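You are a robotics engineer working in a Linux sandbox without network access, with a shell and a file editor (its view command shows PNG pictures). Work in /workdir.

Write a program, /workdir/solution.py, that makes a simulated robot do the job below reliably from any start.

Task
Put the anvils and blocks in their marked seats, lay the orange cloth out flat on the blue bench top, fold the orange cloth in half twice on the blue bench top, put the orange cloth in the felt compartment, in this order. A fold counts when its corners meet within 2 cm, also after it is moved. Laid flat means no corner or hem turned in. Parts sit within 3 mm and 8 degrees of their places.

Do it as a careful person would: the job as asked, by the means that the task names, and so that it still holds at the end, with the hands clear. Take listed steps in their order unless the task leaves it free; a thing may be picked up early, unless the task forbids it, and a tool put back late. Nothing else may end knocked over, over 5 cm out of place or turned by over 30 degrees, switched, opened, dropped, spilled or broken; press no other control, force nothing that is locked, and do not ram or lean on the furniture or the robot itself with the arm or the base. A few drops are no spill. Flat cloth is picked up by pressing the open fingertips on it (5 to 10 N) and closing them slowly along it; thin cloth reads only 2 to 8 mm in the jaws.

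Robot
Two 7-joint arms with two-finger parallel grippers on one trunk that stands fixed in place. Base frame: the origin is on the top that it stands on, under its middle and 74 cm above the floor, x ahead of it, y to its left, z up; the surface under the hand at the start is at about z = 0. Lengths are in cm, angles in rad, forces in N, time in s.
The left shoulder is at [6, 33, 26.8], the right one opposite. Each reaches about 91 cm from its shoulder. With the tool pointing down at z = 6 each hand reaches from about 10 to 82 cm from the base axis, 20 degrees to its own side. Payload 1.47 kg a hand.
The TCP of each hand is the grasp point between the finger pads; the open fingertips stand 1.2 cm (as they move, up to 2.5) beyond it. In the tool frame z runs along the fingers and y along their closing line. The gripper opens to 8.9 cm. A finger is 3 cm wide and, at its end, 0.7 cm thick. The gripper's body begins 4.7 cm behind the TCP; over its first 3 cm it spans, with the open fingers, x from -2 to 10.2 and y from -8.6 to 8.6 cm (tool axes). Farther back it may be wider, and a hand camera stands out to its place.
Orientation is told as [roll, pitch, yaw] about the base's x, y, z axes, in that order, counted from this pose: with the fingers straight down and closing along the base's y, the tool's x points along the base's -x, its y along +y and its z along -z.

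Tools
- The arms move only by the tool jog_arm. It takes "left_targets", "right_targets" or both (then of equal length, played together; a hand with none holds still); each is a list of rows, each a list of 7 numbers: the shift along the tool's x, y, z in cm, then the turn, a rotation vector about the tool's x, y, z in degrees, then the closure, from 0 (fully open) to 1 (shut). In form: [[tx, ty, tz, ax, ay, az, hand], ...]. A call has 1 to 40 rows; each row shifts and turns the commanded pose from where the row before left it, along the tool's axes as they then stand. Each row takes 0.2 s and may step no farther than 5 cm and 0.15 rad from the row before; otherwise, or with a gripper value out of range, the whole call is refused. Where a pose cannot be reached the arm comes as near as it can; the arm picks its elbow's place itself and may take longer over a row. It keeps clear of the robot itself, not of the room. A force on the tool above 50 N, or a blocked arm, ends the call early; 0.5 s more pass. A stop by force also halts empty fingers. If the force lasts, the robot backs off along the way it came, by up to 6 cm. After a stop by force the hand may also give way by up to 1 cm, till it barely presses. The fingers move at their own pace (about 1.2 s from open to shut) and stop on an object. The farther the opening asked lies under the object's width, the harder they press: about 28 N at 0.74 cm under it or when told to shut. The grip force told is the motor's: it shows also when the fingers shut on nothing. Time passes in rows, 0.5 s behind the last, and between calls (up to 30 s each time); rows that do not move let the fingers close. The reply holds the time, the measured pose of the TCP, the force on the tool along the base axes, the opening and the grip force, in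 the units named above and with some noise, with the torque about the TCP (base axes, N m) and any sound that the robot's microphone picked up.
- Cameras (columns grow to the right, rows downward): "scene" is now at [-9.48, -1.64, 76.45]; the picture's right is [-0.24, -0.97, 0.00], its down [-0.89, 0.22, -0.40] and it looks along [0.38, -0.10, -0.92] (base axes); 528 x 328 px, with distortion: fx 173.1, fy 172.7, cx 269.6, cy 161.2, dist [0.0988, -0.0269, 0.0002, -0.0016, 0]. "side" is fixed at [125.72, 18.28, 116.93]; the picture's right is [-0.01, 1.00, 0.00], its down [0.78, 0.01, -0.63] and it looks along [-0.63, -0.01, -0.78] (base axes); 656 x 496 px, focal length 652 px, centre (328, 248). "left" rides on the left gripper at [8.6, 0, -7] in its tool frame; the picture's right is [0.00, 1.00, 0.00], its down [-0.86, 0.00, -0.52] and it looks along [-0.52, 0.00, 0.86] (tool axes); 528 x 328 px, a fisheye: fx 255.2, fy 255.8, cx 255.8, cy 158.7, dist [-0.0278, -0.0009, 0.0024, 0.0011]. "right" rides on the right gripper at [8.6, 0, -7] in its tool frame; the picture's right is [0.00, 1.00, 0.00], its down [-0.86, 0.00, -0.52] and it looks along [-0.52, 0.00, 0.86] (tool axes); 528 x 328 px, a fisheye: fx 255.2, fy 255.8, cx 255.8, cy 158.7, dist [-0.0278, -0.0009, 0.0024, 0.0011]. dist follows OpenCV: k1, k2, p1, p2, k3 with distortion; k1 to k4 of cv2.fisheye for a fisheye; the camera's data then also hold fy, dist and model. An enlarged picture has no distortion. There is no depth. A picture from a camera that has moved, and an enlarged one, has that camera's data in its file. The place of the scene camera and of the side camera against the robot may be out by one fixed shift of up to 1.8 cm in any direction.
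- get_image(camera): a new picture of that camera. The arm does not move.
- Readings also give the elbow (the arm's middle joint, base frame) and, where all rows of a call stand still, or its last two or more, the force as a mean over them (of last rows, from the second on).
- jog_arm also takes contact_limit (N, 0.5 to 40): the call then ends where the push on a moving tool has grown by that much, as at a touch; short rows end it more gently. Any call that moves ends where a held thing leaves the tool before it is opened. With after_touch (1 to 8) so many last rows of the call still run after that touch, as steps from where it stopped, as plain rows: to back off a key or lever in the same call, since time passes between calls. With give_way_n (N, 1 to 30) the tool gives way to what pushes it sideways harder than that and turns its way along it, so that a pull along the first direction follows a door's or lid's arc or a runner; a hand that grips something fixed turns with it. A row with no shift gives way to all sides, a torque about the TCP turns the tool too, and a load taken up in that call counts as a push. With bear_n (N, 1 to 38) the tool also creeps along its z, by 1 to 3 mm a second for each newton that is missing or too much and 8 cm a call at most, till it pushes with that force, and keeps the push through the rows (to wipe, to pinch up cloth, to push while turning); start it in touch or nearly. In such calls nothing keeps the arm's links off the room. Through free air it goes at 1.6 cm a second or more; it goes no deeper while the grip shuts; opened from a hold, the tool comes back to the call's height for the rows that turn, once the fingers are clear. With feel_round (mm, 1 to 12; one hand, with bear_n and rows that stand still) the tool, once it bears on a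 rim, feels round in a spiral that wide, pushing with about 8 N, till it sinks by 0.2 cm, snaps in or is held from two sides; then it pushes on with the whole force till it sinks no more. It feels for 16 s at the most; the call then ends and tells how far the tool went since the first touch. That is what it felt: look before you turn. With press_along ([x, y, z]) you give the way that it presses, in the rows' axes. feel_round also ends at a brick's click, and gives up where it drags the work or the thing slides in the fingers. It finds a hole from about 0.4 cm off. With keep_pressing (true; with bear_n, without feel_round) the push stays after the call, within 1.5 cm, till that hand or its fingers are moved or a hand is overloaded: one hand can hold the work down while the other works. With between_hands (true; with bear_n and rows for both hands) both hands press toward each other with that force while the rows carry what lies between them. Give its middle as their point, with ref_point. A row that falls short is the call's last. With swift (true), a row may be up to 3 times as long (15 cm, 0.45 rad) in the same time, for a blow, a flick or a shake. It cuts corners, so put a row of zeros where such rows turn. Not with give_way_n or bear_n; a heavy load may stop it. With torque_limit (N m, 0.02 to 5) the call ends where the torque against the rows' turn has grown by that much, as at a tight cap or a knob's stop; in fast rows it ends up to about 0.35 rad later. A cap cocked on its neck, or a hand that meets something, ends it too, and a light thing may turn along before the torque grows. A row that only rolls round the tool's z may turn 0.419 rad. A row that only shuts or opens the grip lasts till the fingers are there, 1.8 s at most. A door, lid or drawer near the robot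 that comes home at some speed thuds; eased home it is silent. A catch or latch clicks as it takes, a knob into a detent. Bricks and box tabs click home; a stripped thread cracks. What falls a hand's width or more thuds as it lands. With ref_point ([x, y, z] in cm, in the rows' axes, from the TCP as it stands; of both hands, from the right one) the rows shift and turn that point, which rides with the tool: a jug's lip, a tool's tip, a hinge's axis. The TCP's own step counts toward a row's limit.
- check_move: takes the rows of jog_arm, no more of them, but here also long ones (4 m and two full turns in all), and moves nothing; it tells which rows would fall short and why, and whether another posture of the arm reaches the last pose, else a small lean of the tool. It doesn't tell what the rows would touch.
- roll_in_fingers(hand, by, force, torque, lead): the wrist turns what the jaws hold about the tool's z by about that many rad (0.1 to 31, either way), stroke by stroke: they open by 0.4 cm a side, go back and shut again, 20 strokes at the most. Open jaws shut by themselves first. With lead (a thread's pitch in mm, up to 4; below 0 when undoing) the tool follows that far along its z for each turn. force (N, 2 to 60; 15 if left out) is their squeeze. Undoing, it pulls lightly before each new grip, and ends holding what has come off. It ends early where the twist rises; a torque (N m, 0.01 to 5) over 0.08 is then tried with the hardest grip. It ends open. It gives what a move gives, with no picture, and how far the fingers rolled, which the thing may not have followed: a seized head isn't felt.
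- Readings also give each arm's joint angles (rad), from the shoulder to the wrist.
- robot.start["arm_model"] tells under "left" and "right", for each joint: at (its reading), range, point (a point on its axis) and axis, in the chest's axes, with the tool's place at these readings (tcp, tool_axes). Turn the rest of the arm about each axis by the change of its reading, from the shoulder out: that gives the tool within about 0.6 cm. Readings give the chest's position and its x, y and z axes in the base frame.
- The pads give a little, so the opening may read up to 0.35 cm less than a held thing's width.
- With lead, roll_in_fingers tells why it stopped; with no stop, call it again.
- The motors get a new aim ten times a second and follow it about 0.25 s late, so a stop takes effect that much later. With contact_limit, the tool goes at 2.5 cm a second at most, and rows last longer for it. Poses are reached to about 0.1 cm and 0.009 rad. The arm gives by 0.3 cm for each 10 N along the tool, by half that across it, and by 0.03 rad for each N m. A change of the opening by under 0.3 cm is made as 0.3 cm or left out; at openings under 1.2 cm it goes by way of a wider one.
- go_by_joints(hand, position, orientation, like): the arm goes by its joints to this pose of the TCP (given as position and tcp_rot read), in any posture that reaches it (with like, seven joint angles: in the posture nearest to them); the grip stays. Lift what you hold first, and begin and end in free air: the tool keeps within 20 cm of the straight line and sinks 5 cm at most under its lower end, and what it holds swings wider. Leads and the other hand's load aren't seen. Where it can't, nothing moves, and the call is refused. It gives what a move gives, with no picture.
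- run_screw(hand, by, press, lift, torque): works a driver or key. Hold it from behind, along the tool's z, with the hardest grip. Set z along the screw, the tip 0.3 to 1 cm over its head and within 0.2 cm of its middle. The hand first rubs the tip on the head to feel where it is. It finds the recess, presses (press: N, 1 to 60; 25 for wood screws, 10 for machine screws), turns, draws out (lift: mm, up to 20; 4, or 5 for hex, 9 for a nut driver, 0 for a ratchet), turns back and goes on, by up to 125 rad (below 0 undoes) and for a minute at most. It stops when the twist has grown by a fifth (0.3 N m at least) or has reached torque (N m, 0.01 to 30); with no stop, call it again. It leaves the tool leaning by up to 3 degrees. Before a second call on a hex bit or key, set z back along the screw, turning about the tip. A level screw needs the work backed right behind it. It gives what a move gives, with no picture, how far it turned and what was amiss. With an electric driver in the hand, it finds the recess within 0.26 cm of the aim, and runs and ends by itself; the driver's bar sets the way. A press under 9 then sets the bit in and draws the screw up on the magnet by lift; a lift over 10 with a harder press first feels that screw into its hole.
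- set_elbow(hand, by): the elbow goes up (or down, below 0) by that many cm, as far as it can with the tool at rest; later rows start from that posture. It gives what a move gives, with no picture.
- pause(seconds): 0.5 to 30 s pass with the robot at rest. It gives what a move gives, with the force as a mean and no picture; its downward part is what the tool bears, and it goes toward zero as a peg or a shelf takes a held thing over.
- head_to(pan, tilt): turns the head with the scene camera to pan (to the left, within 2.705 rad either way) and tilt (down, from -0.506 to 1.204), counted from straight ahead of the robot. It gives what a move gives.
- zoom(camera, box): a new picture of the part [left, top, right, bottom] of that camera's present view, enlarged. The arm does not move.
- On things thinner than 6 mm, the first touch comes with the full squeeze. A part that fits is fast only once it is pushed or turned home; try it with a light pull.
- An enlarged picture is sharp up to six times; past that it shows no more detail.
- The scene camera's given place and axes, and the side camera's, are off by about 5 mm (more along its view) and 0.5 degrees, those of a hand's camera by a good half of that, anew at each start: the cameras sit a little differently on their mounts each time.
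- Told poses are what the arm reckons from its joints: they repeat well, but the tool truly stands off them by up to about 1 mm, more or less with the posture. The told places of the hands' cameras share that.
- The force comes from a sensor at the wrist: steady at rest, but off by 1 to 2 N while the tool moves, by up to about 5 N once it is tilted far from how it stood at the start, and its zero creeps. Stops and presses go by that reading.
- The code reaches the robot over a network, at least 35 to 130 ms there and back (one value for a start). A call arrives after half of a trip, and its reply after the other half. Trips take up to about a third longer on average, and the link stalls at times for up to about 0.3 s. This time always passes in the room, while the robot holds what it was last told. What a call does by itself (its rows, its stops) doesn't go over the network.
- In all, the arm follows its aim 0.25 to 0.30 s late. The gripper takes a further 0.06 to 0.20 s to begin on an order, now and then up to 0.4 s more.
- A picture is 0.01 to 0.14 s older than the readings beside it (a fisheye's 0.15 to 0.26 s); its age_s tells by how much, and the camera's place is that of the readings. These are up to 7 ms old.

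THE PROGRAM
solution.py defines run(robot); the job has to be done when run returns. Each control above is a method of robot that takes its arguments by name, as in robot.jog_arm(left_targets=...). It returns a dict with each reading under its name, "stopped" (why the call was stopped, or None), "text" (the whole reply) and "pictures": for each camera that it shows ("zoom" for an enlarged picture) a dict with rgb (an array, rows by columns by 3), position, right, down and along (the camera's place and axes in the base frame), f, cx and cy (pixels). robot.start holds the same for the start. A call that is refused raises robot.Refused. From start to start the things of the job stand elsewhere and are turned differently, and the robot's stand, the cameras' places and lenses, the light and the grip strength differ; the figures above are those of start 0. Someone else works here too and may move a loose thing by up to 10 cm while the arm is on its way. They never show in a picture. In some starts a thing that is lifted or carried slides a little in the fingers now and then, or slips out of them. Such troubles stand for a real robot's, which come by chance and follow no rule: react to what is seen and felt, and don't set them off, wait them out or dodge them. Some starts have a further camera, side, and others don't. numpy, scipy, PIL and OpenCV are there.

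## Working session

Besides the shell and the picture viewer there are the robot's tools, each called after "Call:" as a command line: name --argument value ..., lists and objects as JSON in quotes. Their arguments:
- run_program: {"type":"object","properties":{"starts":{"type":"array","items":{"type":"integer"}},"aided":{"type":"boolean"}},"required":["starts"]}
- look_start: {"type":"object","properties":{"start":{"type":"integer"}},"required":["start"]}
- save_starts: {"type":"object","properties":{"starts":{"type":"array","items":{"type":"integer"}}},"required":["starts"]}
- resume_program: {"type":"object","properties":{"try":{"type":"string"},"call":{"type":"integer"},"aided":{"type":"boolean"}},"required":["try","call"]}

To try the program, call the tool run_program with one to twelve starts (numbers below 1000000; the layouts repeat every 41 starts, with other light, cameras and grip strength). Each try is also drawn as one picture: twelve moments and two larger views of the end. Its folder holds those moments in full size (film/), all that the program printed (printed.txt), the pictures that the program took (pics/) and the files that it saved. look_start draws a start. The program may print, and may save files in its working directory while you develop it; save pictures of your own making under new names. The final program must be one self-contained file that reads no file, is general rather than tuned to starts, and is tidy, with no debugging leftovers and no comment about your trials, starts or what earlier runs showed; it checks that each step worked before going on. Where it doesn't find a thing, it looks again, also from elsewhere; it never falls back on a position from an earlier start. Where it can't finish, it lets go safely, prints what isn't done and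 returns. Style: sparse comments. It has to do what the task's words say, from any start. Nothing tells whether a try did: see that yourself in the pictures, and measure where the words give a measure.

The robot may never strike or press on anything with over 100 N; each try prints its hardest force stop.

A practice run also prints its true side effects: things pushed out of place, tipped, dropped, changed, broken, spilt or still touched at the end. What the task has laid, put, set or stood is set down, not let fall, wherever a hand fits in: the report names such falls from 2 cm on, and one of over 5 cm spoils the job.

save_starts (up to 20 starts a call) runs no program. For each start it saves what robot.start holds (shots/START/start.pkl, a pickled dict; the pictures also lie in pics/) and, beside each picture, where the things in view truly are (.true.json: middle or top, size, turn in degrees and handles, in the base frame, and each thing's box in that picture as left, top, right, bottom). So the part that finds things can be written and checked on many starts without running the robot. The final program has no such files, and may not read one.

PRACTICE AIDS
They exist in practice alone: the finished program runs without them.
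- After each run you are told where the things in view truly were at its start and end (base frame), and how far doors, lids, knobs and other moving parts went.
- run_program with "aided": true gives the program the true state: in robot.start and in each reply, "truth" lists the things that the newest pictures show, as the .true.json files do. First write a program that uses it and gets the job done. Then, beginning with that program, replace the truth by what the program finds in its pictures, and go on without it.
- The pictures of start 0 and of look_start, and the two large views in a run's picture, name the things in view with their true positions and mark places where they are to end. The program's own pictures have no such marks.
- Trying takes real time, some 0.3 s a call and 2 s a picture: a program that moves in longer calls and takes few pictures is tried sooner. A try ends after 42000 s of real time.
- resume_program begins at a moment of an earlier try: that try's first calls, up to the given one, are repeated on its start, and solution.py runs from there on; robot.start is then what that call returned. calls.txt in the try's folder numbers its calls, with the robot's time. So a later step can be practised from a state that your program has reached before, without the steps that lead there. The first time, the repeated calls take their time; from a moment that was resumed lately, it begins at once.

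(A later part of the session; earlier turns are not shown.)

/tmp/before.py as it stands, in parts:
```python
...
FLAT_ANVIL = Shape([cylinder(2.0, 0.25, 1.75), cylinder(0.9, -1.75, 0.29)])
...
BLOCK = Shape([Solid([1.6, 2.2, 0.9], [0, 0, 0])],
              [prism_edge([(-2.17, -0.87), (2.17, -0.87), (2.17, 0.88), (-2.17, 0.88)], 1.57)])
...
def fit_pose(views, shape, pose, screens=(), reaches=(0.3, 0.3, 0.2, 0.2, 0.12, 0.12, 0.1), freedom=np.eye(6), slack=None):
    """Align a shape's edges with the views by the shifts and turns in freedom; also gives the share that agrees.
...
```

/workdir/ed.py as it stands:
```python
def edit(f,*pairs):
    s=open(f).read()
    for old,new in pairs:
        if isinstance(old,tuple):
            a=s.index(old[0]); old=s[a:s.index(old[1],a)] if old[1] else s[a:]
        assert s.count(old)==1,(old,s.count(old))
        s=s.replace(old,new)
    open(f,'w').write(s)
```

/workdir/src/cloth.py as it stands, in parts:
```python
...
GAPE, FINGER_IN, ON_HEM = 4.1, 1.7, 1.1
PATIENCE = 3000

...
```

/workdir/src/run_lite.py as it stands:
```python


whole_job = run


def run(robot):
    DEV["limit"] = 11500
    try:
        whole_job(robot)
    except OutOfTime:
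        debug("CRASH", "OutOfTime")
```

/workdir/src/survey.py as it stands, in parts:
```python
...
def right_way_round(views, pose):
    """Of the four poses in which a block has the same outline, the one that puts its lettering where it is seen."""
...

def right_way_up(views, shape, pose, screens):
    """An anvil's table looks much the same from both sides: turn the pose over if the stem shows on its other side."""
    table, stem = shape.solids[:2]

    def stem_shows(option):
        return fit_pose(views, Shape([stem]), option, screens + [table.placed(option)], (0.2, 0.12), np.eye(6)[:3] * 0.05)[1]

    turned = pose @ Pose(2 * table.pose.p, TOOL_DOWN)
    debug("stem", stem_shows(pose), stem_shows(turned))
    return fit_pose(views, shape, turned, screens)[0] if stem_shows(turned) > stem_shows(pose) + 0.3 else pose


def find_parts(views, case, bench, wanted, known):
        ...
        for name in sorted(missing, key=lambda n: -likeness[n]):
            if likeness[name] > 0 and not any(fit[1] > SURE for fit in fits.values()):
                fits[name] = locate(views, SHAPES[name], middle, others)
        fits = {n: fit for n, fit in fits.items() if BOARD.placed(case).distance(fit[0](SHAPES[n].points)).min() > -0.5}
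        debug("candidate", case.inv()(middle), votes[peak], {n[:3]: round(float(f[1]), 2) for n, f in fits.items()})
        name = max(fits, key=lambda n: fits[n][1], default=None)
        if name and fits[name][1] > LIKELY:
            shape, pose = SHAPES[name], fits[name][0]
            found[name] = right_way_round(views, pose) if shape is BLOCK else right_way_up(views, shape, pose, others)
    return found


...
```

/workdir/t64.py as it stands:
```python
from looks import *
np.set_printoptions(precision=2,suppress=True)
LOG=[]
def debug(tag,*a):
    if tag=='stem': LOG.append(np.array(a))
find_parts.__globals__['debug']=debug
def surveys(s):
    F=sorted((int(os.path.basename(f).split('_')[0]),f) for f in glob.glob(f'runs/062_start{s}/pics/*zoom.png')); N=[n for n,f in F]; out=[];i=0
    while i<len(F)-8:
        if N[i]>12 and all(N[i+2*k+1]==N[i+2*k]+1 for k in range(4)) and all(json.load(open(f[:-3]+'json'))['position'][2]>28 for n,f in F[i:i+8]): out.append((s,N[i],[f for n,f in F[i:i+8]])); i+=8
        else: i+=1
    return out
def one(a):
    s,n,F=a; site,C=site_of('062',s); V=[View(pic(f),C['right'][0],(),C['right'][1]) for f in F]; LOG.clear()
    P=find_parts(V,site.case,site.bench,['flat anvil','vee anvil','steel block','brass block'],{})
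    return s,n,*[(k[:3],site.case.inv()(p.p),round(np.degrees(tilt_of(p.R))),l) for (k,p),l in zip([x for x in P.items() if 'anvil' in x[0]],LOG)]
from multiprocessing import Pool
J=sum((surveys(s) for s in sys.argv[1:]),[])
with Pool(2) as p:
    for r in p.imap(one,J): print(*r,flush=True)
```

```bash
cd /workdir; cat src/shapes.py; sed -n 1,346p src/parts.py
```

```text
class Solid:
    """A box, or a cylinder along its z, given by its half sizes."""

    def __init__(self, half, pose, round_=False):
        self.half, self.round = np.array(half, float), round_
        self.pose = pose if isinstance(pose, Pose) else Pose(pose)

    def placed(self, pose):
        return Solid(self.half, pose @ self.pose, self.round)

    def distance(self, points):
        q = (points - self.pose.p) @ self.pose.R
        if self.round:
            d = np.stack([norm(q[..., :2]), np.abs(q[..., 2])], -1) - self.half[1:]
        else:
            d = np.abs(q) - self.half
        return norm(np.maximum(d, 0)) + np.minimum(d.max(-1), 0)

    def hit(self, origin, rays, grow=0.0):
        """The multiple of each ray at which it enters, or infinity."""
        o, d, half = (origin - self.pose.p) @ self.pose.R, rays @ self.pose.R + 1e-12, self.half + grow
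        near, far = (-np.sign(d) * half - o) / d, (np.sign(d) * half - o) / d
        near, far = near.max(-1), far.min(-1)
        if self.round:
            a, b = (d[..., :2] ** 2).sum(-1), d[..., :2] @ o[:2]
            square = b * b - a * (o[:2] @ o[:2] - half[0] ** 2)
            root = np.sqrt(np.maximum(square, 0))
            near, far = np.maximum(near, (-b - root) / a), np.minimum(far, (-b + root) / a)
        return np.where((near < far) & (far > 0), near, np.inf)


def hidden(solids, eye, points, grow=-0.03):
    out = np.zeros(points.shape[:-1], bool)
    for solid in solids:
        out |= solid.hit(eye, points - eye, grow) < 1
    return out


def line_edge(a, b, face1=UP, face2=UP, spacing=0.25):
    """Edge samples, each with its point, tangent and the normals of the faces that meet there."""
    a, b = np.array(a, float), np.array(b, float)
    n = max(1, round(norm(b - a) / spacing))
    return np.array([[a + (b - a) * (i + 0.5) / n, unit(b - a), unit(face1), unit(face2)] for i in range(n)])


def ring_edge(middle, radius, cap, side=True):
    n = round(2 * np.pi * radius / 0.25)
    spokes = [level(a) for a in np.arange(n) * 2 * np.pi / n]
    return np.array([[middle + r * radius, np.cross(UP, r), UP * cap, r if side else UP * cap] for r in spokes])


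def frame_edge(middle, half_x, half_y, spacing=0.25):
    corners = np.array(middle) + np.array([[-1, -1, 0], [1, -1, 0], [1, 1, 0], [-1, 1, 0]]) * [half_x, half_y, 0]
    return np.vstack([line_edge(corners[i - 1], corners[i], spacing=spacing) for i in range(4)])


def prism_edge(profile, half_x):
    """Edges of an anticlockwise (y, z) profile drawn out along x."""
    points = np.array([[0, y, z] for y, z in profile], float)
    x = np.array([1.0, 0, 0])
    faces = np.cross(np.roll(points, -1, 0) - points, x)
    edges = []
    for i, p in enumerate(points):
        edges.append(line_edge(p - x * half_x, p + x * half_x, faces[i - 1], faces[i]))
        edges += [line_edge(points[i - 1] + s * half_x, p + s * half_x, faces[i - 1], s) for s in (x, -x)]
    return np.vstack(edges)


def cylinder(radius, low, high):
    return Solid([radius, radius, (high - low) / 2], UP * (high + low) / 2, True)


def tilts(spacing, limit=180):
    """Rotations that tip z over by up to limit degrees, evenly spread."""
    out = []
    for tilt in np.radians(np.arange(0, limit + 1, spacing)):
        n = max(1, round(360 * np.sin(tilt) / spacing))
        out += [turn(level(a) * tilt) for a in np.arange(n) * 2 * np.pi / n]
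    return out


def spins(count, span=np.pi):
    return [turn(UP * a) for a in np.arange(count) * span / count]


class Shape:
    def __init__(self, solids, edges=()):
        self.solids = solids
        rims = [ring_edge(s.pose.p + UP * cap * (s.half[2] - 0.04), s.half[0] - 0.04, cap)
                for s in solids if s.round for cap in (1, -1)]
        self.edges = np.vstack([*edges, *rims])
        self.points = self.edges[:, 0]
        self.foot = min(s.pose.p[2] - s.half[2] for s in solids)

    def placed(self, pose):
        return [s.placed(pose) for s in self.solids]

    def outline(self, eye):
        """Points and tangents of the edges that show from eye, all in the shape's own frame."""
        facing = np.einsum("nij,nj->ni", self.edges[:, 2:], unit(eye - self.points)).max(1) > 0.02
        points, tangents = [self.points[facing]], [self.edges[facing, 1]]
        for s in self.solids:
            if s.round and norm(eye[:2]) > 0.25 * norm(eye):
                along = np.outer(np.arange(0.2 - s.half[2], s.half[2] - 0.1, 0.22), UP)
                for sign in (1, -1):
                    flank = level(heading(eye) + sign * np.arccos(min(1, s.half[0] / norm(eye[:2]))))
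                    points.append(s.pose.p + flank * s.half[0] + along)
                    tangents.append(np.tile(UP, (len(along), 1)))
        points, tangents = np.vstack(points), np.vstack(tangents)
        shown = ~hidden(self.solids, eye, points, -0.07)
        return points[shown], tangents[shown]


FLAT_ANVIL = Shape([cylinder(2.0, 0.25, 1.75), cylinder(0.9, -1.75, 0.29)])
VEE_BODY = Shape([cylinder(1.7, -0.1, 1.1), cylinder(0.9, -2.1, -0.06)])
VEE_ANVIL = Shape(VEE_BODY.solids + [Solid([1.15, 0.22, 0.55], [0, y, 1.55]) for y in (0.93, -0.93)],
                  [prism_edge([(0, 1.1), (1.15, 1.1), (1.15, 2.1), (0.9, 2.1)], 1.15),
                   prism_edge([(0, 1.1), (-0.9, 2.1), (-1.15, 2.1), (-1.15, 1.1)], 1.15)])
BLOCK = Shape([Solid([1.6, 2.2, 0.9], [0, 0, 0])],
              [prism_edge([(-2.17, -0.87), (2.17, -0.87), (2.17, 0.88), (-2.17, 0.88)], 1.57)])
SHAPES = {"flat anvil": FLAT_ANVIL, "vee anvil": VEE_ANVIL, "steel block": BLOCK, "brass block": BLOCK}

# The case's frame: origin on the bench under its middle, x along the labels as they read, y toward the felt.
CASE_TOP = 4.2
FELT = np.array([0.0, 2.8, 1.8])
FELT_HALF = np.array([10.2, 10.0])
SEATS = {"flat anvil": [-8.0, -10.4, 3.95], "vee anvil": [-2.6, -10.4, 4.3],
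         "steel block": [2.8, -10.15, 4.4], "brass block": [8.0, -10.15, 4.4]}
LABELS = np.array([[seat[0], -13.06, CASE_TOP] for seat in SEATS.values()])
BOARD = Solid([13, 18, 0.6], [0, -3.4, 0.6])
STANDS = [Solid([1.6, 1.6, 1.1], [x, -18.15, 2.3]) for x in (-3.5, 9.5)]
CASE = Shape([BOARD, *STANDS, Solid([11, 3.2, 1.5], [0, -10.4, 2.7]), Solid([11, 0.4, 1.5], [0, 13.2, 2.7]),
              Solid([*FELT_HALF, 0.3], FELT - UP * 0.3), *[Solid([0.4, 10.4, 1.5], [x, 3.2, 2.7]) for x in (-10.6, 10.6)],
              *[Solid([1.35, 1.35, 0.25], [x, y, 1.45]) for x in (-10.4, 10.4) for y in (-13, 13)]],
             [*[frame_edge(label, 1.81, 0.47) for label in LABELS], frame_edge(UP * CASE_TOP, 10.96, 13.56, 1.0),
              frame_edge([0, 2.85, CASE_TOP], 10.32, 10.08, 0.7), frame_edge([0, -3.4, 1.2], 12.96, 17.97, 1.5)])
SEAT_ROW = Shape(CASE.solids, [*[frame_edge(label, 1.81, 0.47) for label in LABELS],
                               frame_edge([0, -10.4, CASE_TOP], 10.96, 3.16, 0.6),
                               *[frame_edge(at_height(seat, CASE_TOP), 1.78, 2.39) if SHAPES[name] is BLOCK else
                                 ring_edge(at_height(seat, CASE_TOP), 1.075, 1, False) for name, seat in SEATS.items()]])

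ROBOT_FEET = [Solid([radius, radius, 13], [x, y, 13], True) for x, y, radius in ((0, 0, 7.5), (6, 33, 7), (6, -33, 7))]


def gripper_solids(width):
    """The fingers, their links and the hand's body, in the tool frame."""
    tip, solids = tip_reach(width), []
    for side in (1, -1):
        solids += [Solid([1.55, 0.36, 1.0], [0, side * (width / 2 + 0.36), tip - 1.0]),
                   Solid([1.55, 0.6, 2.3], [0, side * (width / 2 + 0.6), tip - 3.9]),
                   Solid([1.7, 1.7, 2.0], [0, side * (width / 2 + 2.2), tip - 6.3])]
    return solids + [Solid([3.8, 5.5, 5.0], [0, 0, -12.5]), Solid([4.5, 4.5, 8.0], [0, 0, -22], True)]


def gripper_points(width):
    """Points on the skin of the hand and of its camera, in the tool frame."""
    grid = np.stack(np.meshgrid(*[np.linspace(-1, 1, 5)] * 3), -1).reshape(-1, 3)
    grid = grid[np.abs(grid).max(1) == 1]
    camera = [Solid([2.0, 2.5, 2.4], [8.4, 0, -7.8]), Solid([3.0, 2.5, 1.5], [6.0, 0, -11.0])]
    return np.vstack([s.pose(grid * s.half) for s in gripper_solids(width) + camera])


def gap(solids, points):
    """The least distance of the points from the solids and from the bench top."""
    low = points[points[:, 2] < max(9, points[:, 2].min() + 0.1)]
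    return min([low[:, 2].min()] + [s.distance(low).min() for s in solids])


def shoulder_height(name):
    """The level, in a part's own frame, that is flush with the case's top when it is seated."""
    return CASE_TOP - SEATS[name][2]


def grasps(name):
    """Ways to hold a part: the tool's pose in the part's frame, the width, and the share of its side under the pads."""
    body = SHAPES[name].solids[0]
    low, high = shoulder_height(name), body.pose.p[2] + body.half[2]
    side = np.stack(np.meshgrid(np.linspace(-1, 1, 7) * (0.3 if body.round else 1.3), 0, np.linspace(low, high, 9)), -1)
    for pitch in np.radians(np.arange(-180, 180, 7.5)):
        R = turn([0, pitch, 0]) @ TOOL_DOWN
        corner = 1.55 * abs(np.sin(pitch))
        for x in np.arange(-1.5, 1.6, 0.3):
            tips = Pose([x, 0, low + corner + 0.14 if abs(pitch) < 1.6 else high - corner - 0.25], R)
            on_pad = tips.inv()(side)
            cover = np.mean((np.abs(on_pad[..., 0]) < 1.45) & (on_pad[..., 2] < 0)) - 0.03 * abs(x)
            if cover > 0.35 and (abs(x) < 0.7 or corner > 0.3):
                for spin in spins(24 if body.round else 4, 2 * np.pi):
                    width = 2 * (body.half[0] if body.round else np.abs(spin[:, 1]) @ body.half)
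                    yield Pose(R=spin) @ tips_at(tips.p, R, width), round(width, 1), cover


def awkwardness(R):
    return (np.pi - tilt_of(R)) ** 2 + 2 * min(R[2, 0], 0) ** 2 + 2 * R[2, 1] ** 2


class Seating:
    """Puts the anvils and the blocks in their seats."""

    def __init__(self, site):
        self.site, self.rig = site, site.rig
        self.parts, self.seated, self.doubted, self.failed = {}, {}, {}, []
        self.take_in(site.measure("right", site.views_of_parts))

    def take_in(self, views):
        site, self.views = self.site, views
        site.views += views[::2]
        site.bench = Bench(site.views, site.case)
        seated = {name: site.case @ pose for name, pose in self.seated.items()}
        self.parts = find_parts(views, site.case, site.bench, list(SHAPES), seated)
        debug("found", self, views)

    def search(self, name, last_seen):
        spots = [self.site.case([u, v, 2]) for u, v in ((1, -12), (20, -14), (-14, -12), (5, 8))]
        for middle in ([] if last_seen is None else [at_height(last_seen + spots[0], 4) / 2]) + spots:
            views = self.site.views_of_parts(middle=middle)
            self.site.refit("right", views)
            self.take_in(views)
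            if name in self.parts:
                return
        raise Trouble(f"the {name} was not found")

    def obstacles(self, name):
        others = [s for other, pose in self.parts.items() if other != name for s in SHAPES[other].placed(pose)]
        return CASE.placed(self.site.case) + others

    def note_if_seated(self, name, pose, case):
        local = case.inv() @ pose
        turned = 0 if SHAPES[name] is FLAT_ANVIL else wrap(2 * heading(local.R[:, 0])) / 2
        debug("seat error", name, local.p - SEATS[name], np.degrees([tilt_of(local.R), turned]))
        if norm(local.p - SEATS[name]) < 0.26 and max(tilt_of(local.R), abs(turned)) < np.radians(5):
            self.seated[name] = local
        return name in self.seated

    def at_rest(self, name, pose):
        """The measured pose, set right by what the part stands in or on."""
        shape, case = SHAPES[name], self.site.case
        upright = turn(UP * heading(pose.R[:, 0]))
        for stand in STANDS:
            place = case(stand.pose([0, 0, stand.half[2] - shoulder_height(name)]))
            if shape is not BLOCK and norm(pose.p - place) < 0.6 and tilt_of(pose.R) < 0.2:
                return Pose(place, upright)
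        if shape is BLOCK and tilt_of(pose.R) < 0.08:
            pose = Pose(pose.p, upright)
        rises = [z for z in np.arange(-0.2, 0.45, 0.04) if gap(CASE.placed(case), pose(shape.points) + UP * z) > 0.01]
        return pose.shifted(UP * rises[0]) if rises and rises[0] > -0.2 else pose

    def free_felt(self, name):
        spots = self.site.case(FELT + np.array([[0, 0, 0], [5, 0, 0], [-5, 0, 0], [0, 5, 0]]))
        return max(spots, key=lambda spot: min([7] + [norm(p.p - spot) for n, p in self.parts.items() if n != name]))

    def goals(self, name):
        """Lists of poses to take the part to, best first: its seat, else the felt, to be gripped anew there."""
        shape, case = SHAPES[name], self.site.case
        ways = {FLAT_ANVIL: 6, VEE_ANVIL: 2, BLOCK: 1}[shape]
        yield [case @ Pose(SEATS[name], spin) for spin in spins(ways, 2 * np.pi)]
        for tilt in (0, 90) if shape is BLOCK else (0, 68, 90):
            if tilt == 0 or np.radians(tilt + 10) < tilt_of(self.parts[name].R):
                R = turn([0, np.radians(tilt), 0])
                yield [Pose(self.free_felt(name) - UP * (shape.points @ R[2]).min(), spin @ R) for spin in spins(8, 2 * np.pi)]

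    def options(self, name, goals):
        rig, holds, options = self.rig, [], []
        for grasp, width, cover in grasps(name):
            pick = self.parts[name] @ grasp
            if max(pick.R[2, 2], (goals[0].R @ grasp.R)[2, 2]) < -0.47 and abs(pick.R[2, 1]) < 0.6:
                repeats = sum(norm(pick.p - f.p) < 2 and np.trace(pick.R.T @ f.R) > 2.7 for f in self.failed)
                cost = awkwardness(pick.R) + 1.6 * awkwardness(goals[0].R @ grasp.R) - 1.5 * cover + repeats
                holds.append((cost, grasp, pick, width))
        for cost, grasp, pick, width in sorted(holds, key=lambda hold: hold[0])[:1000]:
            for goal, hand in product(goals, HANDS):
                place = goal @ grasp
                twists = [rig.wrist_turn(hand, pose) for pose in (pick, place)]
                spans = [norm((pose([0, 0, -25]) - rig.shoulder[hand])[:2]) for pose in (pick, place)]
                if max(map(abs, twists)) < 2.75 and 13 < min(spans) and max(spans) < 72:
                    strain = (0.04 * abs(twists[0] - twists[1]) + 0.2 * sum(max(abs(t) - 2.2, 0) for t in twists)
                              + 0.05 * sum(max(24 - s, s - 64, 0) for s in spans) + 0.5 * (hand == "left"))
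                    options.append((cost + strain, hand, pick, place, width, goal))
        return sorted(options, key=lambda option: option[0])

    def plan(self, name):
        """The easiest free way to take the part on: hand, tool pose, width, opening and the part's goal."""
        rig, obstacles, skins, rooms = self.rig, self.obstacles(name) + ROBOT_FEET, {}, {}

        def room(pose, width, rise=0.0):
            if width not in skins:
                skins[width] = gripper_points(width)
            if (pose, width, rise) not in rooms:
                rooms[pose, width, rise] = gap(obstacles, withdrawn(pose, rise)(skins[width]))
            return rooms[pose, width, rise]

        for goals in self.goals(name):
            options, beyond = self.options(name, goals), []
            for spare, margin in ((2.0, 0.13), (1.2, 0.1), (0.7, 0.03)):
                for cost, hand, pick, place, width, goal in options:
                    if spare > 1 and cost > options[0][0] + 1.6 / spare:
                        break
                    if any(room(pick, width + w, z) < margin for w, z in ((0, 0), (spare + 0.3, 0), (spare / 2, 0), (spare, 1.5))):
                        continue
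                    if any(room(place, width + w, z) < m for w, z, m in ((0, 0, 0.03), (1.1, 0, 0.03), (1.1, 0.5, 0.25))):
                        continue
                    if any(h == hand and np.trace(a.T @ pick.R) + np.trace(b.T @ place.R) > 5.75 for h, a, b in beyond):
                        continue
                    rig.park(OTHER[hand])
                    if rig.reaches(hand, rig.route(hand, pick) + [pick.shifted(UP * 7), place.shifted(UP * 4), place]):
                        debug("plan", name, hand, cost, options[0][0], spare, len(options), np.degrees(np.pi - np.array([tilt_of(pick.R), tilt_of(place.R)])), width, self.site.case.inv()(goal.p))
                        return hand, pick, width, width + spare, goal
                    beyond.append((hand, pick.R, place.R))

    def drag_clear(self, name):
        """Press the shut fingers on a part that is hemmed in, and draw it to where it has more room."""
        rig, pose = self.rig, self.parts[name]
        top = at_height(pose.p, pose(SHAPES[name].points)[:, 2].max())
        walls = [s for s in self.obstacles(name) + ROBOT_FEET if s.pose.p[2] + s.half[2] > pose.p[2]]
        ways = [top + np.outer([0.3, 1.5, 2.5], spin[0]) for spin in spins(16, 2 * np.pi)]
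        way = max(ways, key=lambda way: np.min([s.distance(way) for s in walls] + [self.site.bench.depth(way)], 0).sum())
        tools = [tips_at(top, spin @ TOOL_DOWN) for spin in spins(12, 2 * np.pi)]
        tool = max((t for t in tools if abs(rig.wrist_turn("right", t)) < 2.6), key=lambda t: gap(walls, t(gripper_points(0))))
        rig.park("left")
        rig.travel("right", tool.shifted(4 * UP), 0.0)
        rig.move({"right": tool.shifted(-1.2 * UP)}, step=0.3, contact_limit=4)
        debug("drag", name, self.site.case.inv()(way), rig.pose("right").p - tool.p, rig.force("right"))
        if -0.9 < rig.pose("right").p[2] - tool.p[2] < 0.4:
            rig.move({"right": rig.pose("right").shifted(way[-1] - top)}, step=0.25, bear_n=4)
        self.let_go("right")

    def doubt(self, name):
        """Note a doubt about the part's place; tells whether it has been found at that place before."""
        former, self.doubted[name] = self.doubted.get(name, np.inf), self.parts[name].p
        return norm(former - self.parts[name].p) < 0.4

    def confirm(self, name, hand):
        """Look at the part from close by; it may have been moved since it was found."""
        shape, pose, screens = SHAPES[name], self.parts[name], self.obstacles(name)
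        view = self.rig.close_up(hand, pose.p, 4.5)
        seen, agreement = fit_pose([view], shape, pose, screens)
        debug("confirm", name, view, pose, seen, agreement)
        moved = norm(np.cross(seen.p - pose.p, unit(pose.p - view.pose.p))) > 0.5
        if agreement < 0.4 and not self.doubt(name) or agreement < 0.2 or moved:
            raise Trouble(f"the {name} is no longer where it was")
        return self.at_rest(name, fit_pose([view] + self.views, shape, pose, screens, slack=[0.01] + [0.1] * len(self.views))[0])

    def pick_up(self, name, hand, pick, width, opening):
        """Grip the part; gives its pose in the tool's frame."""
        rig = self.rig
        rig.travel(hand, withdrawn(pick, 5.5), FULL_OPEN - 1)
        pose = self.confirm(name, hand)
        pick = pick.shifted(pose.p - self.parts[name].p)
        self.failed.append(pick)
        rig.move({hand: withdrawn(pick, 4.5)}, opening, rest=2)
        rig.move({hand: pick}, step=0.45, contact_limit=6)
        if norm(rig.pose(hand).p - pick.p) > 0.35:
            raise Trouble(f"the fingers did not get round the {name}")
        rig.grip(hand, width - 1.0, rows=6, rest=2)
        debug("gripped", name, rig.width(hand), width, rig.force(hand))
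        if abs(rig.width(hand) - width + 0.15) > 0.4:
            raise Trouble(f"the {name} is not properly in the fingers")
        held = rig.pose(hand).inv() @ pose
        squeezed = (pick.inv() @ self.parts[name]).R[1] if SHAPES[name] is BLOCK else unit(held.R[1] * [1, 1, 0])
        return Pose(held.p * [1, 0, 1], turn(np.cross(held.R @ squeezed, [0, 1, 0])) @ held.R)

    def carry(self, name, hand, held, goal):
        rig, obstacles = self.rig, self.obstacles(name)
        width, here, there = rig.width(hand), rig.pose(hand), goal @ held.inv()
        points = np.vstack([gripper_points(width), held(SHAPES[name].points)])
        for height in np.arange(max(here.p[2] + 2.8, there.p[2]), 25, 0.5):
            route = [Pose(at_height(end.p, height), end.R) for end in (here, here, there, there)]
            if all(gap(obstacles, pose(points)) > 1.2 for leg in rig.path(hand, route, 1.5, 0.15)[1:] for pose in leg):
                break
        arrived = rig.move({hand: [here.shifted(UP * z) for z in (0.3, 0.9, 1.8)] + route + [there]}, step=2.5, swing=0.11, rest=2)
        if not arrived or rig.width(hand) < width - 0.45:
            raise Trouble(f"the {name} did not stay in the fingers")

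    def look_at_seat(self, name, hand, pose):
        """A close picture of the part at its seat, and the case's pose as that picture shows it."""
        view = self.rig.close_up(hand, pose.p, 7.5)
        screens = self.obstacles(name)[len(CASE.solids):] + SHAPES[name].placed(pose)
        case, agreement = fit_pose([view], SEAT_ROW, self.site.case, screens, freedom=np.eye(6)[[0, 1, 2, 5]])
        debug("seat row", name, view, self.site.case, case, agreement)
        return view, case if agreement > 0.55 else None

    def aim(self, name, hand, held, goal):
        """See how the part sits in the fingers; gives that and the goal, both as the camera has them."""
        shape, tool = SHAPES[name], self.rig.pose(hand)
        pose = tool @ held
        view, case = self.look_at_seat(name, hand, pose)
        if case is None:
            return held, None
        axes = [tool.R[:, 1]] + [pose.R[:, 2]] * (shape is VEE_ANVIL)
        freedom = np.vstack([np.eye(6)[:3], *[np.pad(axis, (3, 0)) for axis in axes]])
        seen, agreement = fit_pose([view], shape, pose, freedom=freedom)
        if agreement < SURE:
            guesses = [Pose(pose.p - UP * drop + tool.R[:, 0] * aside, turn(axes[0] * swing) @ pose.R)
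                       for drop in (0, 0.5, 1.0) for aside in (-0.4, 0, 0.4) for swing in (-0.2, 0, 0.2)]
            seen, agreement = max((fit_pose([view], shape, g, freedom=freedom) for g in guesses), key=lambda fit: fit[1])
        debug("in hand", name, view, pose, seen, agreement)
        if agreement < 0.35:
            return held, goal
        return tool.inv() @ seen, case @ self.site.case.inv() @ goal

    def lower(self, hand, target):
        """Straight down until the part bears; gives how far above the target the tool has stopped."""
        here = self.rig.pose(hand)
        self.rig.move({hand: Pose(at_height(here.p, target.p[2] - 0.25), here.R)}, step=0.25, contact_limit=10)
        debug("lowered", self.rig.pose(hand).p - target.p, self.rig.force(hand), self.rig.width(hand))
        return self.rig.pose(hand).p[2] - target.p[2]

    def ease_in(self, hand, radius):
        """Small circles under a light push, so that the seat's chamfer guides the part in."""
        here = self.rig.pose(hand)
        circles = [here.shifted(level(4 * np.pi * s) * radius - UP * 0.4 * min(2 * s, 1)) for s in np.arange(1, 17) / 16]
        self.rig.move({hand: circles + [here.shifted(-UP * 0.4)]}, rest=2)
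        debug("eased", self.rig.pose(hand).p - here.p, self.rig.force(hand))

    def insert(self, name, hand, held, goal):
        rig = self.rig
        depth = shoulder_height(name) - SHAPES[name].foot
        self.carry(name, hand, held, goal.shifted(UP * (depth + 0.9)))
        for attempt in range(3):
            held, seat = self.aim(name, hand, held, goal)
            if seat is None:
                break
            target = seat @ held.inv()
            above = target.shifted(UP * (depth + 0.4))
            correction = norm((above.p - rig.pose(hand).p)[:2]) + 4 * norm(rotvec(above.R.T @ rig.pose(hand).R))
            rig.move({hand: above}, step=0.5, swing=0.05, rest=3)
            if correction > 0.7 and attempt == 0:
                continue
            left = self.lower(hand, target)
            for radius in (0.14, 0.24):
                if left > 0.3:
                    self.ease_in(hand, radius)
                    left = self.lower(hand, target)
            if not self.holds(hand):
                raise Trouble(f"the {name} did not stay in the fingers")
            if left < 0.45 * depth:
                return
            rig.move({hand: rig.pose(hand).shifted(UP * (depth + 0.8 - left))}, step=0.5, rest=2)
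        self.set_down(name, hand, held, Pose(self.free_felt(name) - UP * SHAPES[name].foot, goal.R))
        self.let_go(hand)
        raise Trouble(f"the {name} did not go into its seat")

    def set_down(self, name, hand, held, goal):
        self.carry(name, hand, held, goal.shifted(UP * 1.2))
        self.lower(hand, goal @ held.inv())

    def holds(self, hand):
        return self.rig.width(hand) > self.rig.opening[hand] + 0.4

    def let_go(self, hand):
        rig = self.rig
        if self.holds(hand):
            rig.grip(hand, rig.width(hand) + 1.2, rows=6, rest=2)
        rig.move({hand: [withdrawn(rig.pose(hand), z) for z in (0.3, 1.0, 4.0)]}, step=1.5, rest=2)

    def transfer(self, name):
        rig = self.rig
        self.parts[name] = self.at_rest(name, self.parts[name])
        plan = self.plan(name)
        if not plan:
            if self.doubt(name):
                self.drag_clear(name)
            raise Trouble(f"there was no free way to grip the {name}")
        hand, pick, width, opening, goal = plan
        final = norm(goal.p - self.site.case(SEATS[name])) < 1
        try:
            held = self.pick_up(name, hand, pick, width, opening)
            (self.insert if final else self.set_down)(name, hand, held, goal)
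        except Trouble:
            if self.holds(hand):
                rig.move({hand: Pose(at_height(rig.pose(hand).p, 2), rig.pose(hand).R)}, step=0.4, contact_limit=5)
            raise
        finally:
            self.let_go(hand)
        self.failed.pop()
        self.parts[name] = goal
        if final:
            rig.grip(hand, FULL_OPEN - 1)
            self.check_seat(name, hand, goal)

    def check_seat(self, name, hand, goal):
        """One picture tells little about distance, so a small miss along the line of sight is let pass."""
        view, case = self.look_at_seat(name, hand, goal)
        if case:
            goal = case @ self.site.case.inv() @ goal
            seen, agreement = fit_pose([view], SHAPES[name], goal, self.obstacles(name))
            debug("seated", name, view, goal, seen, agreement)
            sight = unit(goal.p - view.pose.p)
            if agreement > SURE:
                self.note_if_seated(name, seen.shifted(sight * np.clip((goal.p - seen.p) @ sight, -0.4, 0.4)), case)

    def run(self):
        tries, last_seen = dict.fromkeys(SHAPES, 0), {}
        while len(self.seated) < len(SHAPES):
            name = min((n for n in SHAPES if n not in self.seated), key=lambda n: tries[n] // 3)
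            if tries[name] >= 9:
                raise Trouble("not seated: " + ", ".join(n for n in SHAPES if n not in self.seated))
            tries[name] += 1
            try:
                if name not in self.parts:
                    self.search(name, last_seen.get(name))
                if not self.note_if_seated(name, self.parts[name], self.site.case):
                    self.transfer(name)
            except Trouble as trouble:
                print(f"{trouble}; trying again")
                debug("TROUBLE", str(trouble))
            if name in self.parts and name not in self.seated:
                last_seen[name] = self.parts.pop(name).p


def withdrawn(tool, distance):
    """The tool raised in the plane of its pads."""
    return tool.shifted(unit(UP - tool.R[:, 1] * tool.R[2, 1]) * distance)
```

```bash
cd /workdir; python - <<'E'
from ed import edit
edit('src/survey.py',
('''def right_way_up(views, shape, pose, screens):
    """An anvil's table looks much the same from both sides: turn the pose over if the stem shows on its other side."""
    table, stem = shape.solids[:2]
''','''def right_way_up(views, pose, screens):
    """The flat anvil's table looks much the same from both sides: turn the pose over if the stem shows on its other side."""
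    table, stem = FLAT_ANVIL.solids
'''),
('return fit_pose(views, shape, turned, screens)[0] if stem','return fit_pose(views, FLAT_ANVIL, turned, screens)[0] if stem'),
('''            found[name] = right_way_round(views, pose) if shape is BLOCK else right_way_up(views, shape, pose, others)
''','''            if shape is FLAT_ANVIL:
                pose = right_way_up(views, pose, others)
            found[name] = right_way_round(views, pose) if shape is BLOCK else pose
'''))
E
sed -i "s/if 'anvil' in x\[0\]/if 'flat' in x[0]/" t64.py; time timeout 570 python t64.py 34 30 31 32 33 35 36 37 38 39 40 906 2>&1 | tail -40; sed -n 268,340p src/cloth.py
```

```text
34 18 ('fla', array([ 12.23, -18.51,   2.98]), 6, array([0.  , 0.04]))
34 45 ('fla', array([  5.87, -18.12,   3.79]), 134, array([0.56, 0.33]))
34 60
34 119
34 152 ('fla', array([  5.52, -18.76,   2.86]), 178, array([0.  , 0.65]))
34 181 ('fla', array([ -7.85, -10.45,   5.81]), 178, array([0.  , 0.67]))
30 18 ('fla', array([ 10.09, -23.13,   1.65]), 68, array([0.53, 0.1 ]))
31 18 ('fla', array([ 12.19, -19.01,   2.98]), 7, array([0.39, 0.05]))
32 19 ('fla', array([  8.08, -22.73,   1.68]), 3, array([0.53, 0.01]))
32 83 ('fla', array([ -8.16, -10.42,   3.86]), 3, array([0.  , 0.04]))
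33 18 ('fla', array([  8.39, -22.63,   1.68]), 2, array([0.46, 0.01]))
33 43 ('fla', array([ 17.15, -22.59,   1.74]), 1, array([0.29, 0.03]))
35 19 ('fla', array([ 14.85, -18.33,   1.71]), 77, array([0.58, 0.03]))
35 147 ('fla', array([ -7.94, -10.38,   3.92]), 2, array([0.  , 0.02]))
35 169 ('fla', array([ -7.95, -10.39,   3.95]), 2, array([0.  , 0.02]))
36 19 ('fla', array([ 11.68, -22.51,   1.66]), 2, array([0.22, 0.03]))
37 20 ('fla', array([ 14.79, -17.68,   1.65]), 63, array([0.48, 0.15]))
38 21 ('fla', array([  9.48, -18.11,   3.08]), 3, array([0.  , 0.03]))
39 20 ('fla', array([  9.48, -18.12,   3.07]), 3, array([0.  , 0.04]))
39 90 ('fla', array([ -8.08, -10.35,   3.89]), 2, array([0.  , 0.02]))
40 18 ('fla', array([  9.47, -18.12,   3.07]), 3, array([0.  , 0.02]))
40 79 ('fla', array([ -8.01, -10.39,   3.93]), 3, array([0.  , 0.04]))
40 103 ('fla', array([ -8.03, -10.36,   3.89]), 3, array([0.  , 0.04]))
40 147 ('fla', array([ -8.01, -10.37,   3.91]), 3, array([0.  , 0.04]))
40 160 ('fla', array([ -7.99, -10.37,   3.91]), 3, array([0.  , 0.05]))
40 177 ('fla', array([ -8.01, -10.35,   3.89]), 3, array([0.  , 0.05]))
906 19 ('fla', array([ 12.07, -20.75,   2.96]), 6, array([0.4 , 0.05]))
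                self.last_seen, partial = outline.middle, outline
                if in_sight(view, outline.points + UP * z, 4).mean() > 0.995:
                    return outline
                spots.insert(0, outline.middle)
            radius = 29
        if wary and partial:
            return partial
        raise Trouble("the cloth was not found")

    def misses(self, place, within):
        return sum(norm((place - mouth)[:2]) < within for mouth in self.missed)

    def first_feasible(self, holds):
        for hold in holds:
            if max(self.misses(hold.mouth(h, hold.station), 1.2) for h in hold.hands) < 2 and hold.feasible(self.obstacles):
                return hold

    def touch_down(self, hold, width, routes):
        """Follow the routes down until the fingertips just bear."""
        rig = self.rig
        hold.idle = {h: rig.force(h)[2] for h in routes}
        if not rig.move(routes, width, step=4.8, swing=0.14, rest=2):
            raise Trouble("the fingers did not get down to the bench")
        for _ in range(3):
            light = [h for h in routes if rig.force(h)[2] - hold.idle[h] < 1]
            if light:
                rig.stroke({h: [UP * -0.18] * 3 for h in light}, [width] * 3)
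        debug("down", {h: (rig.force(h), np.array(rig.state[h + "_wrist_torque"]) @ rig.pose(h).R) for h in routes}, list(hold.idle.values()))

    def press_on(self, hold, width, run_up=0.0):
        """Set the fingertips on the cloth; gliding in over a run-up lays a curled edge down outward."""
        slope = (3, 1), (1.6, 1), (0.9, 0.95), (0.6, 0.7), (0.45, 0.35), (0.3, 0.05), (-0.06, 0)
        ways = {h: [hold.jaws(h, width).shifted(UP * z - share * run_up * level(hold.station[3])) for z, share in slope]
                for h in hold.pinching}
        self.touch_down(hold, width, {h: self.rig.route(h, way[0], 11) + way[1:] for h, way in ways.items()})

    def pat(self, hand, spot, outward, run_up):
        """Press a raised corner flat with the shut fingers."""
        rig = self.rig
        holds = [Hold(rig, {hand: (spot, outward)}, [camera], 0) for camera in (1, -1)]
        hold = self.first_feasible(sorted(holds, key=lambda h: abs(rig.wrist_turn(hand, h.jaws(hand, 0)) - rig.last_joint(hand))))
        if hold:
            debug("ACT", "i", self.site.case.inv()(spot))
            self.press_on(hold, 0, run_up)
            self.knead(hold, [0] * 10, 5, [0] * 7 + [0.6, 2, 5])

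    def knead(self, hold, widths, force, lifts=None):
        """Work the jaws under a steady push while each inner fingertip keeps its place, but for the lifts."""
        rig, rows = self.rig, {}
        for h in hold.pinching:
            start = hold.jaws(h, rig.opening[h]).shifted(UP * 0.05 * (force + hold.idle[h] - rig.force(h)[2]))
            poses = [hold.jaws(h, width).shifted(UP * lift) for width, lift in zip(widths, lifts or [0] * len(widths))]
            rows[h], rig.opening[h] = rig.rows(start, poses, widths), widths[-1]
        rig.jog(rows)

    def pinch(self, hold, thickest=2.0):
        """Press the open fingertips on the cloth and close them along it, so that it rises between them in a ridge.

        A ridge that stands across the jaws is let out and made again, of another size.
        """
        rig, hands, missed = self.rig, hold.pinching, self.missed
        mouths = {h: hold.mouth(h, hold.station) for h in hands}
        self.missed = missed + list(mouths.values())
        for wider in (0.6, -1.0, None):
            self.press_on(hold, hold.gape, 1.3 * hold.neat)
            self.knead(hold, np.r_[np.linspace(hold.gape, 0, int(2 * hold.gape) + 1), 0, 0], 9)
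            debug("closed", hold.gape, [(rig.width(h), float(rig.force(h)[2])) for h in hands])
            if max(map(rig.width, hands)) < thickest or not wider:
                break
            self.unpinch(hold, hold.gape)
            hold.widen(wider)
        rig.stroke(dict.fromkeys(hands, np.outer([0.4, 1.0, 1.7], UP)), [0] * 3)
        hold.station[2] += 1.2
real	1m24.148s
user	2m40.173s
sys	0m1.289s
```

```bash
cd /workdir; for s in 30 31 32 33 34 35 36 37 38 39 40 906; do echo "$s $(tail -1 runs/062_start$s/calls.txt | cut -c1-40) :: $(grep -c 'trying again' runs/062_start$s/printed.txt)"; done; cat runs/062_start*/printed.txt | sed 's/; trying again//' | sort | uniq -c | sort -rn | head -30
```

```text
30 244 573.2 s jog_arm :: 0
31 227 538.5 s jog_arm :: 0
32 1257 3247.8 s jog_arm :: 13
33 383 894.8 s jog_arm :: 4
34 298 731.1 s jog_arm :: 5
35 567 1386.6 s jog_arm :: 5
36 1287 3207.5 s jog_arm :: 13
37 825 2001.9 s jog_arm :: 6
38 432 1010.8 s jog_arm :: 7
39 465 1127.4 s jog_arm :: 4
40 839 1998.3 s jog_arm :: 12
906 1268 3223.8 s jog_arm :: 8
     27 the fingers did not catch the cloth
     25 the cloth's corners do not meet
      9 The parts are seated and the folded cloth is in the felt compartment.
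      5 the cloth's layers do not lie evenly
      3 there was no free way to grip the flat anvil
      3 the steel block did not stay in the fingers
      3 the cloth's free end would not lie straight
      2 there was no free way to grip the steel block
      2 the fingers did not get down to the bench
      2 the cloth did not stay in the fingers
      2 Stopped: the cloth would not lie as it should. Not done: laying the cloth out flat, folding it twice, putting it in the felt compartment.
      1 the flat anvil is not properly in the fingers
      1 the flat anvil did not stay in the fingers
      1 the fingers did not get round the steel block
      1 the fingers did not get round the brass block
      1 the brass block did not stay in the fingers
      1 Stopped: the cloth was not found. Not done: laying the cloth out flat, folding it twice, putting it in the felt compartment.
```

```bash
cd /workdir; sed -i 's/^PATIENCE = 3000/PATIENCE = 5000/' src/cloth.py; python final.py lite; N=3 timeout 500 python mock.py 2>&1 | tail -12
```

```text
python3.13: No module named pyflakes
2437 lines, longest 794
one of the cloth's corners was not in the jaws; trying again
[399 6] ACT: D 0 [-0.04  2.2   1.8 ]
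[414 6] pinched: [0.42] [0.0]
[414 6] CRASH: OutOfTime
```

```bash
cd /workdir; python final.py; python unused.py; cp solution.py final_v15.py; diff final_v14.py final_v15.py; wc solution.py; grep -n "debug\|truth" solution.py; for f in base shapes vision survey parts cloth spread fold main; do cp src/$f.py src/${f}_v15.txt; done
```

```text
python3.13: No module named pyflakes
2268 lines, longest 134
undefined set()
[]
671a672,674
> CLOTH_HUE = 28
> 
> 
698c701,702
< def is_orange(rgb):
---
> def unclipped(rgb):
>     """Hue, saturation and brightness, with the red restored where overexposure may have turned orange into yellow."""
699a704,709
>     gain = np.where((value > 0.97) & (hue > CLOTH_HUE) & (hue < 62), hue / CLOTH_HUE, 1)
>     return np.array([hue / gain, saturation * gain / (1 + saturation * (gain - 1)), value])
> 
> 
> def is_orange(rgb):
>     hue, saturation, value = unclipped(rgb)
837a848,858
> def right_way_up(views, pose, screens):
>     """The flat anvil's table looks much the same from both sides: turn the pose over if the stem shows on its other side."""
>     table, stem = FLAT_ANVIL.solids
> 
>     def stem_shows(option):
>         return fit_pose(views, Shape([stem]), option, screens + [table.placed(option)], (0.2, 0.12), np.eye(6)[:3] * 0.05)[1]
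> 
>     turned = pose @ Pose(2 * table.pose.p, TOOL_DOWN)
>     return fit_pose(views, FLAT_ANVIL, turned, screens)[0] if stem_shows(turned) > stem_shows(pose) + 0.3 else pose
> 
> 
872c893,896
<             found[name] = right_way_round(views, fits[name][0]) if SHAPES[name] is BLOCK else fits[name][0]
---
>             shape, pose = SHAPES[name], fits[name][0]
>             if shape is FLAT_ANVIL:
>                 pose = right_way_up(views, pose, others)
>             found[name] = right_way_round(views, pose) if shape is BLOCK else pose
1279c1303
< PATIENCE = 3000
---
> PATIENCE = 5000
1284c1308
<     tones, pixels = colours(view.rgb), pixel_grid(view.size)[::2, ::2]
---
>     tones, pixels = unclipped(view.rgb), pixel_grid(view.size)[::2, ::2]
1291c1315
<     hue, saturation, value = np.median(tones[:, plain], 1) if plain.sum() > 3000 else (27, 0.72, 0.9)
---
>     hue, saturation, value = np.median(tones[:, plain], 1) if plain.sum() > 3000 else (CLOTH_HUE, 0.72, 0.9)
1898c1922
<         """Where a hem crosses the diagonal behind a corner, as that of an upper layer does whose own corner is tucked under."""
---
>         """The cell just inside a hem that crosses the diagonal behind a corner, as it does where the upper corner is tucked under."""
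1903c1927
<         return cells[[clear.argmax()]] if clear.max() > 0.5 else cells[:0]
---
>         return cells[[clear.argmax()]] + 5.3 if clear.max() > 0.5 else cells[:0]
1910,1911c1934,1935
<         if len(cells) < count:
<             cells = np.vstack([cells, self.turned_in(cells[cells.sum(1).argmax()]) + 5.3 * (count == 2)])
---
>         if len(cells) == 1 and count == 2:
>             cells = np.vstack([cells, self.turned_in(cells[0])])
  2267  14723 119878 solution.py
```

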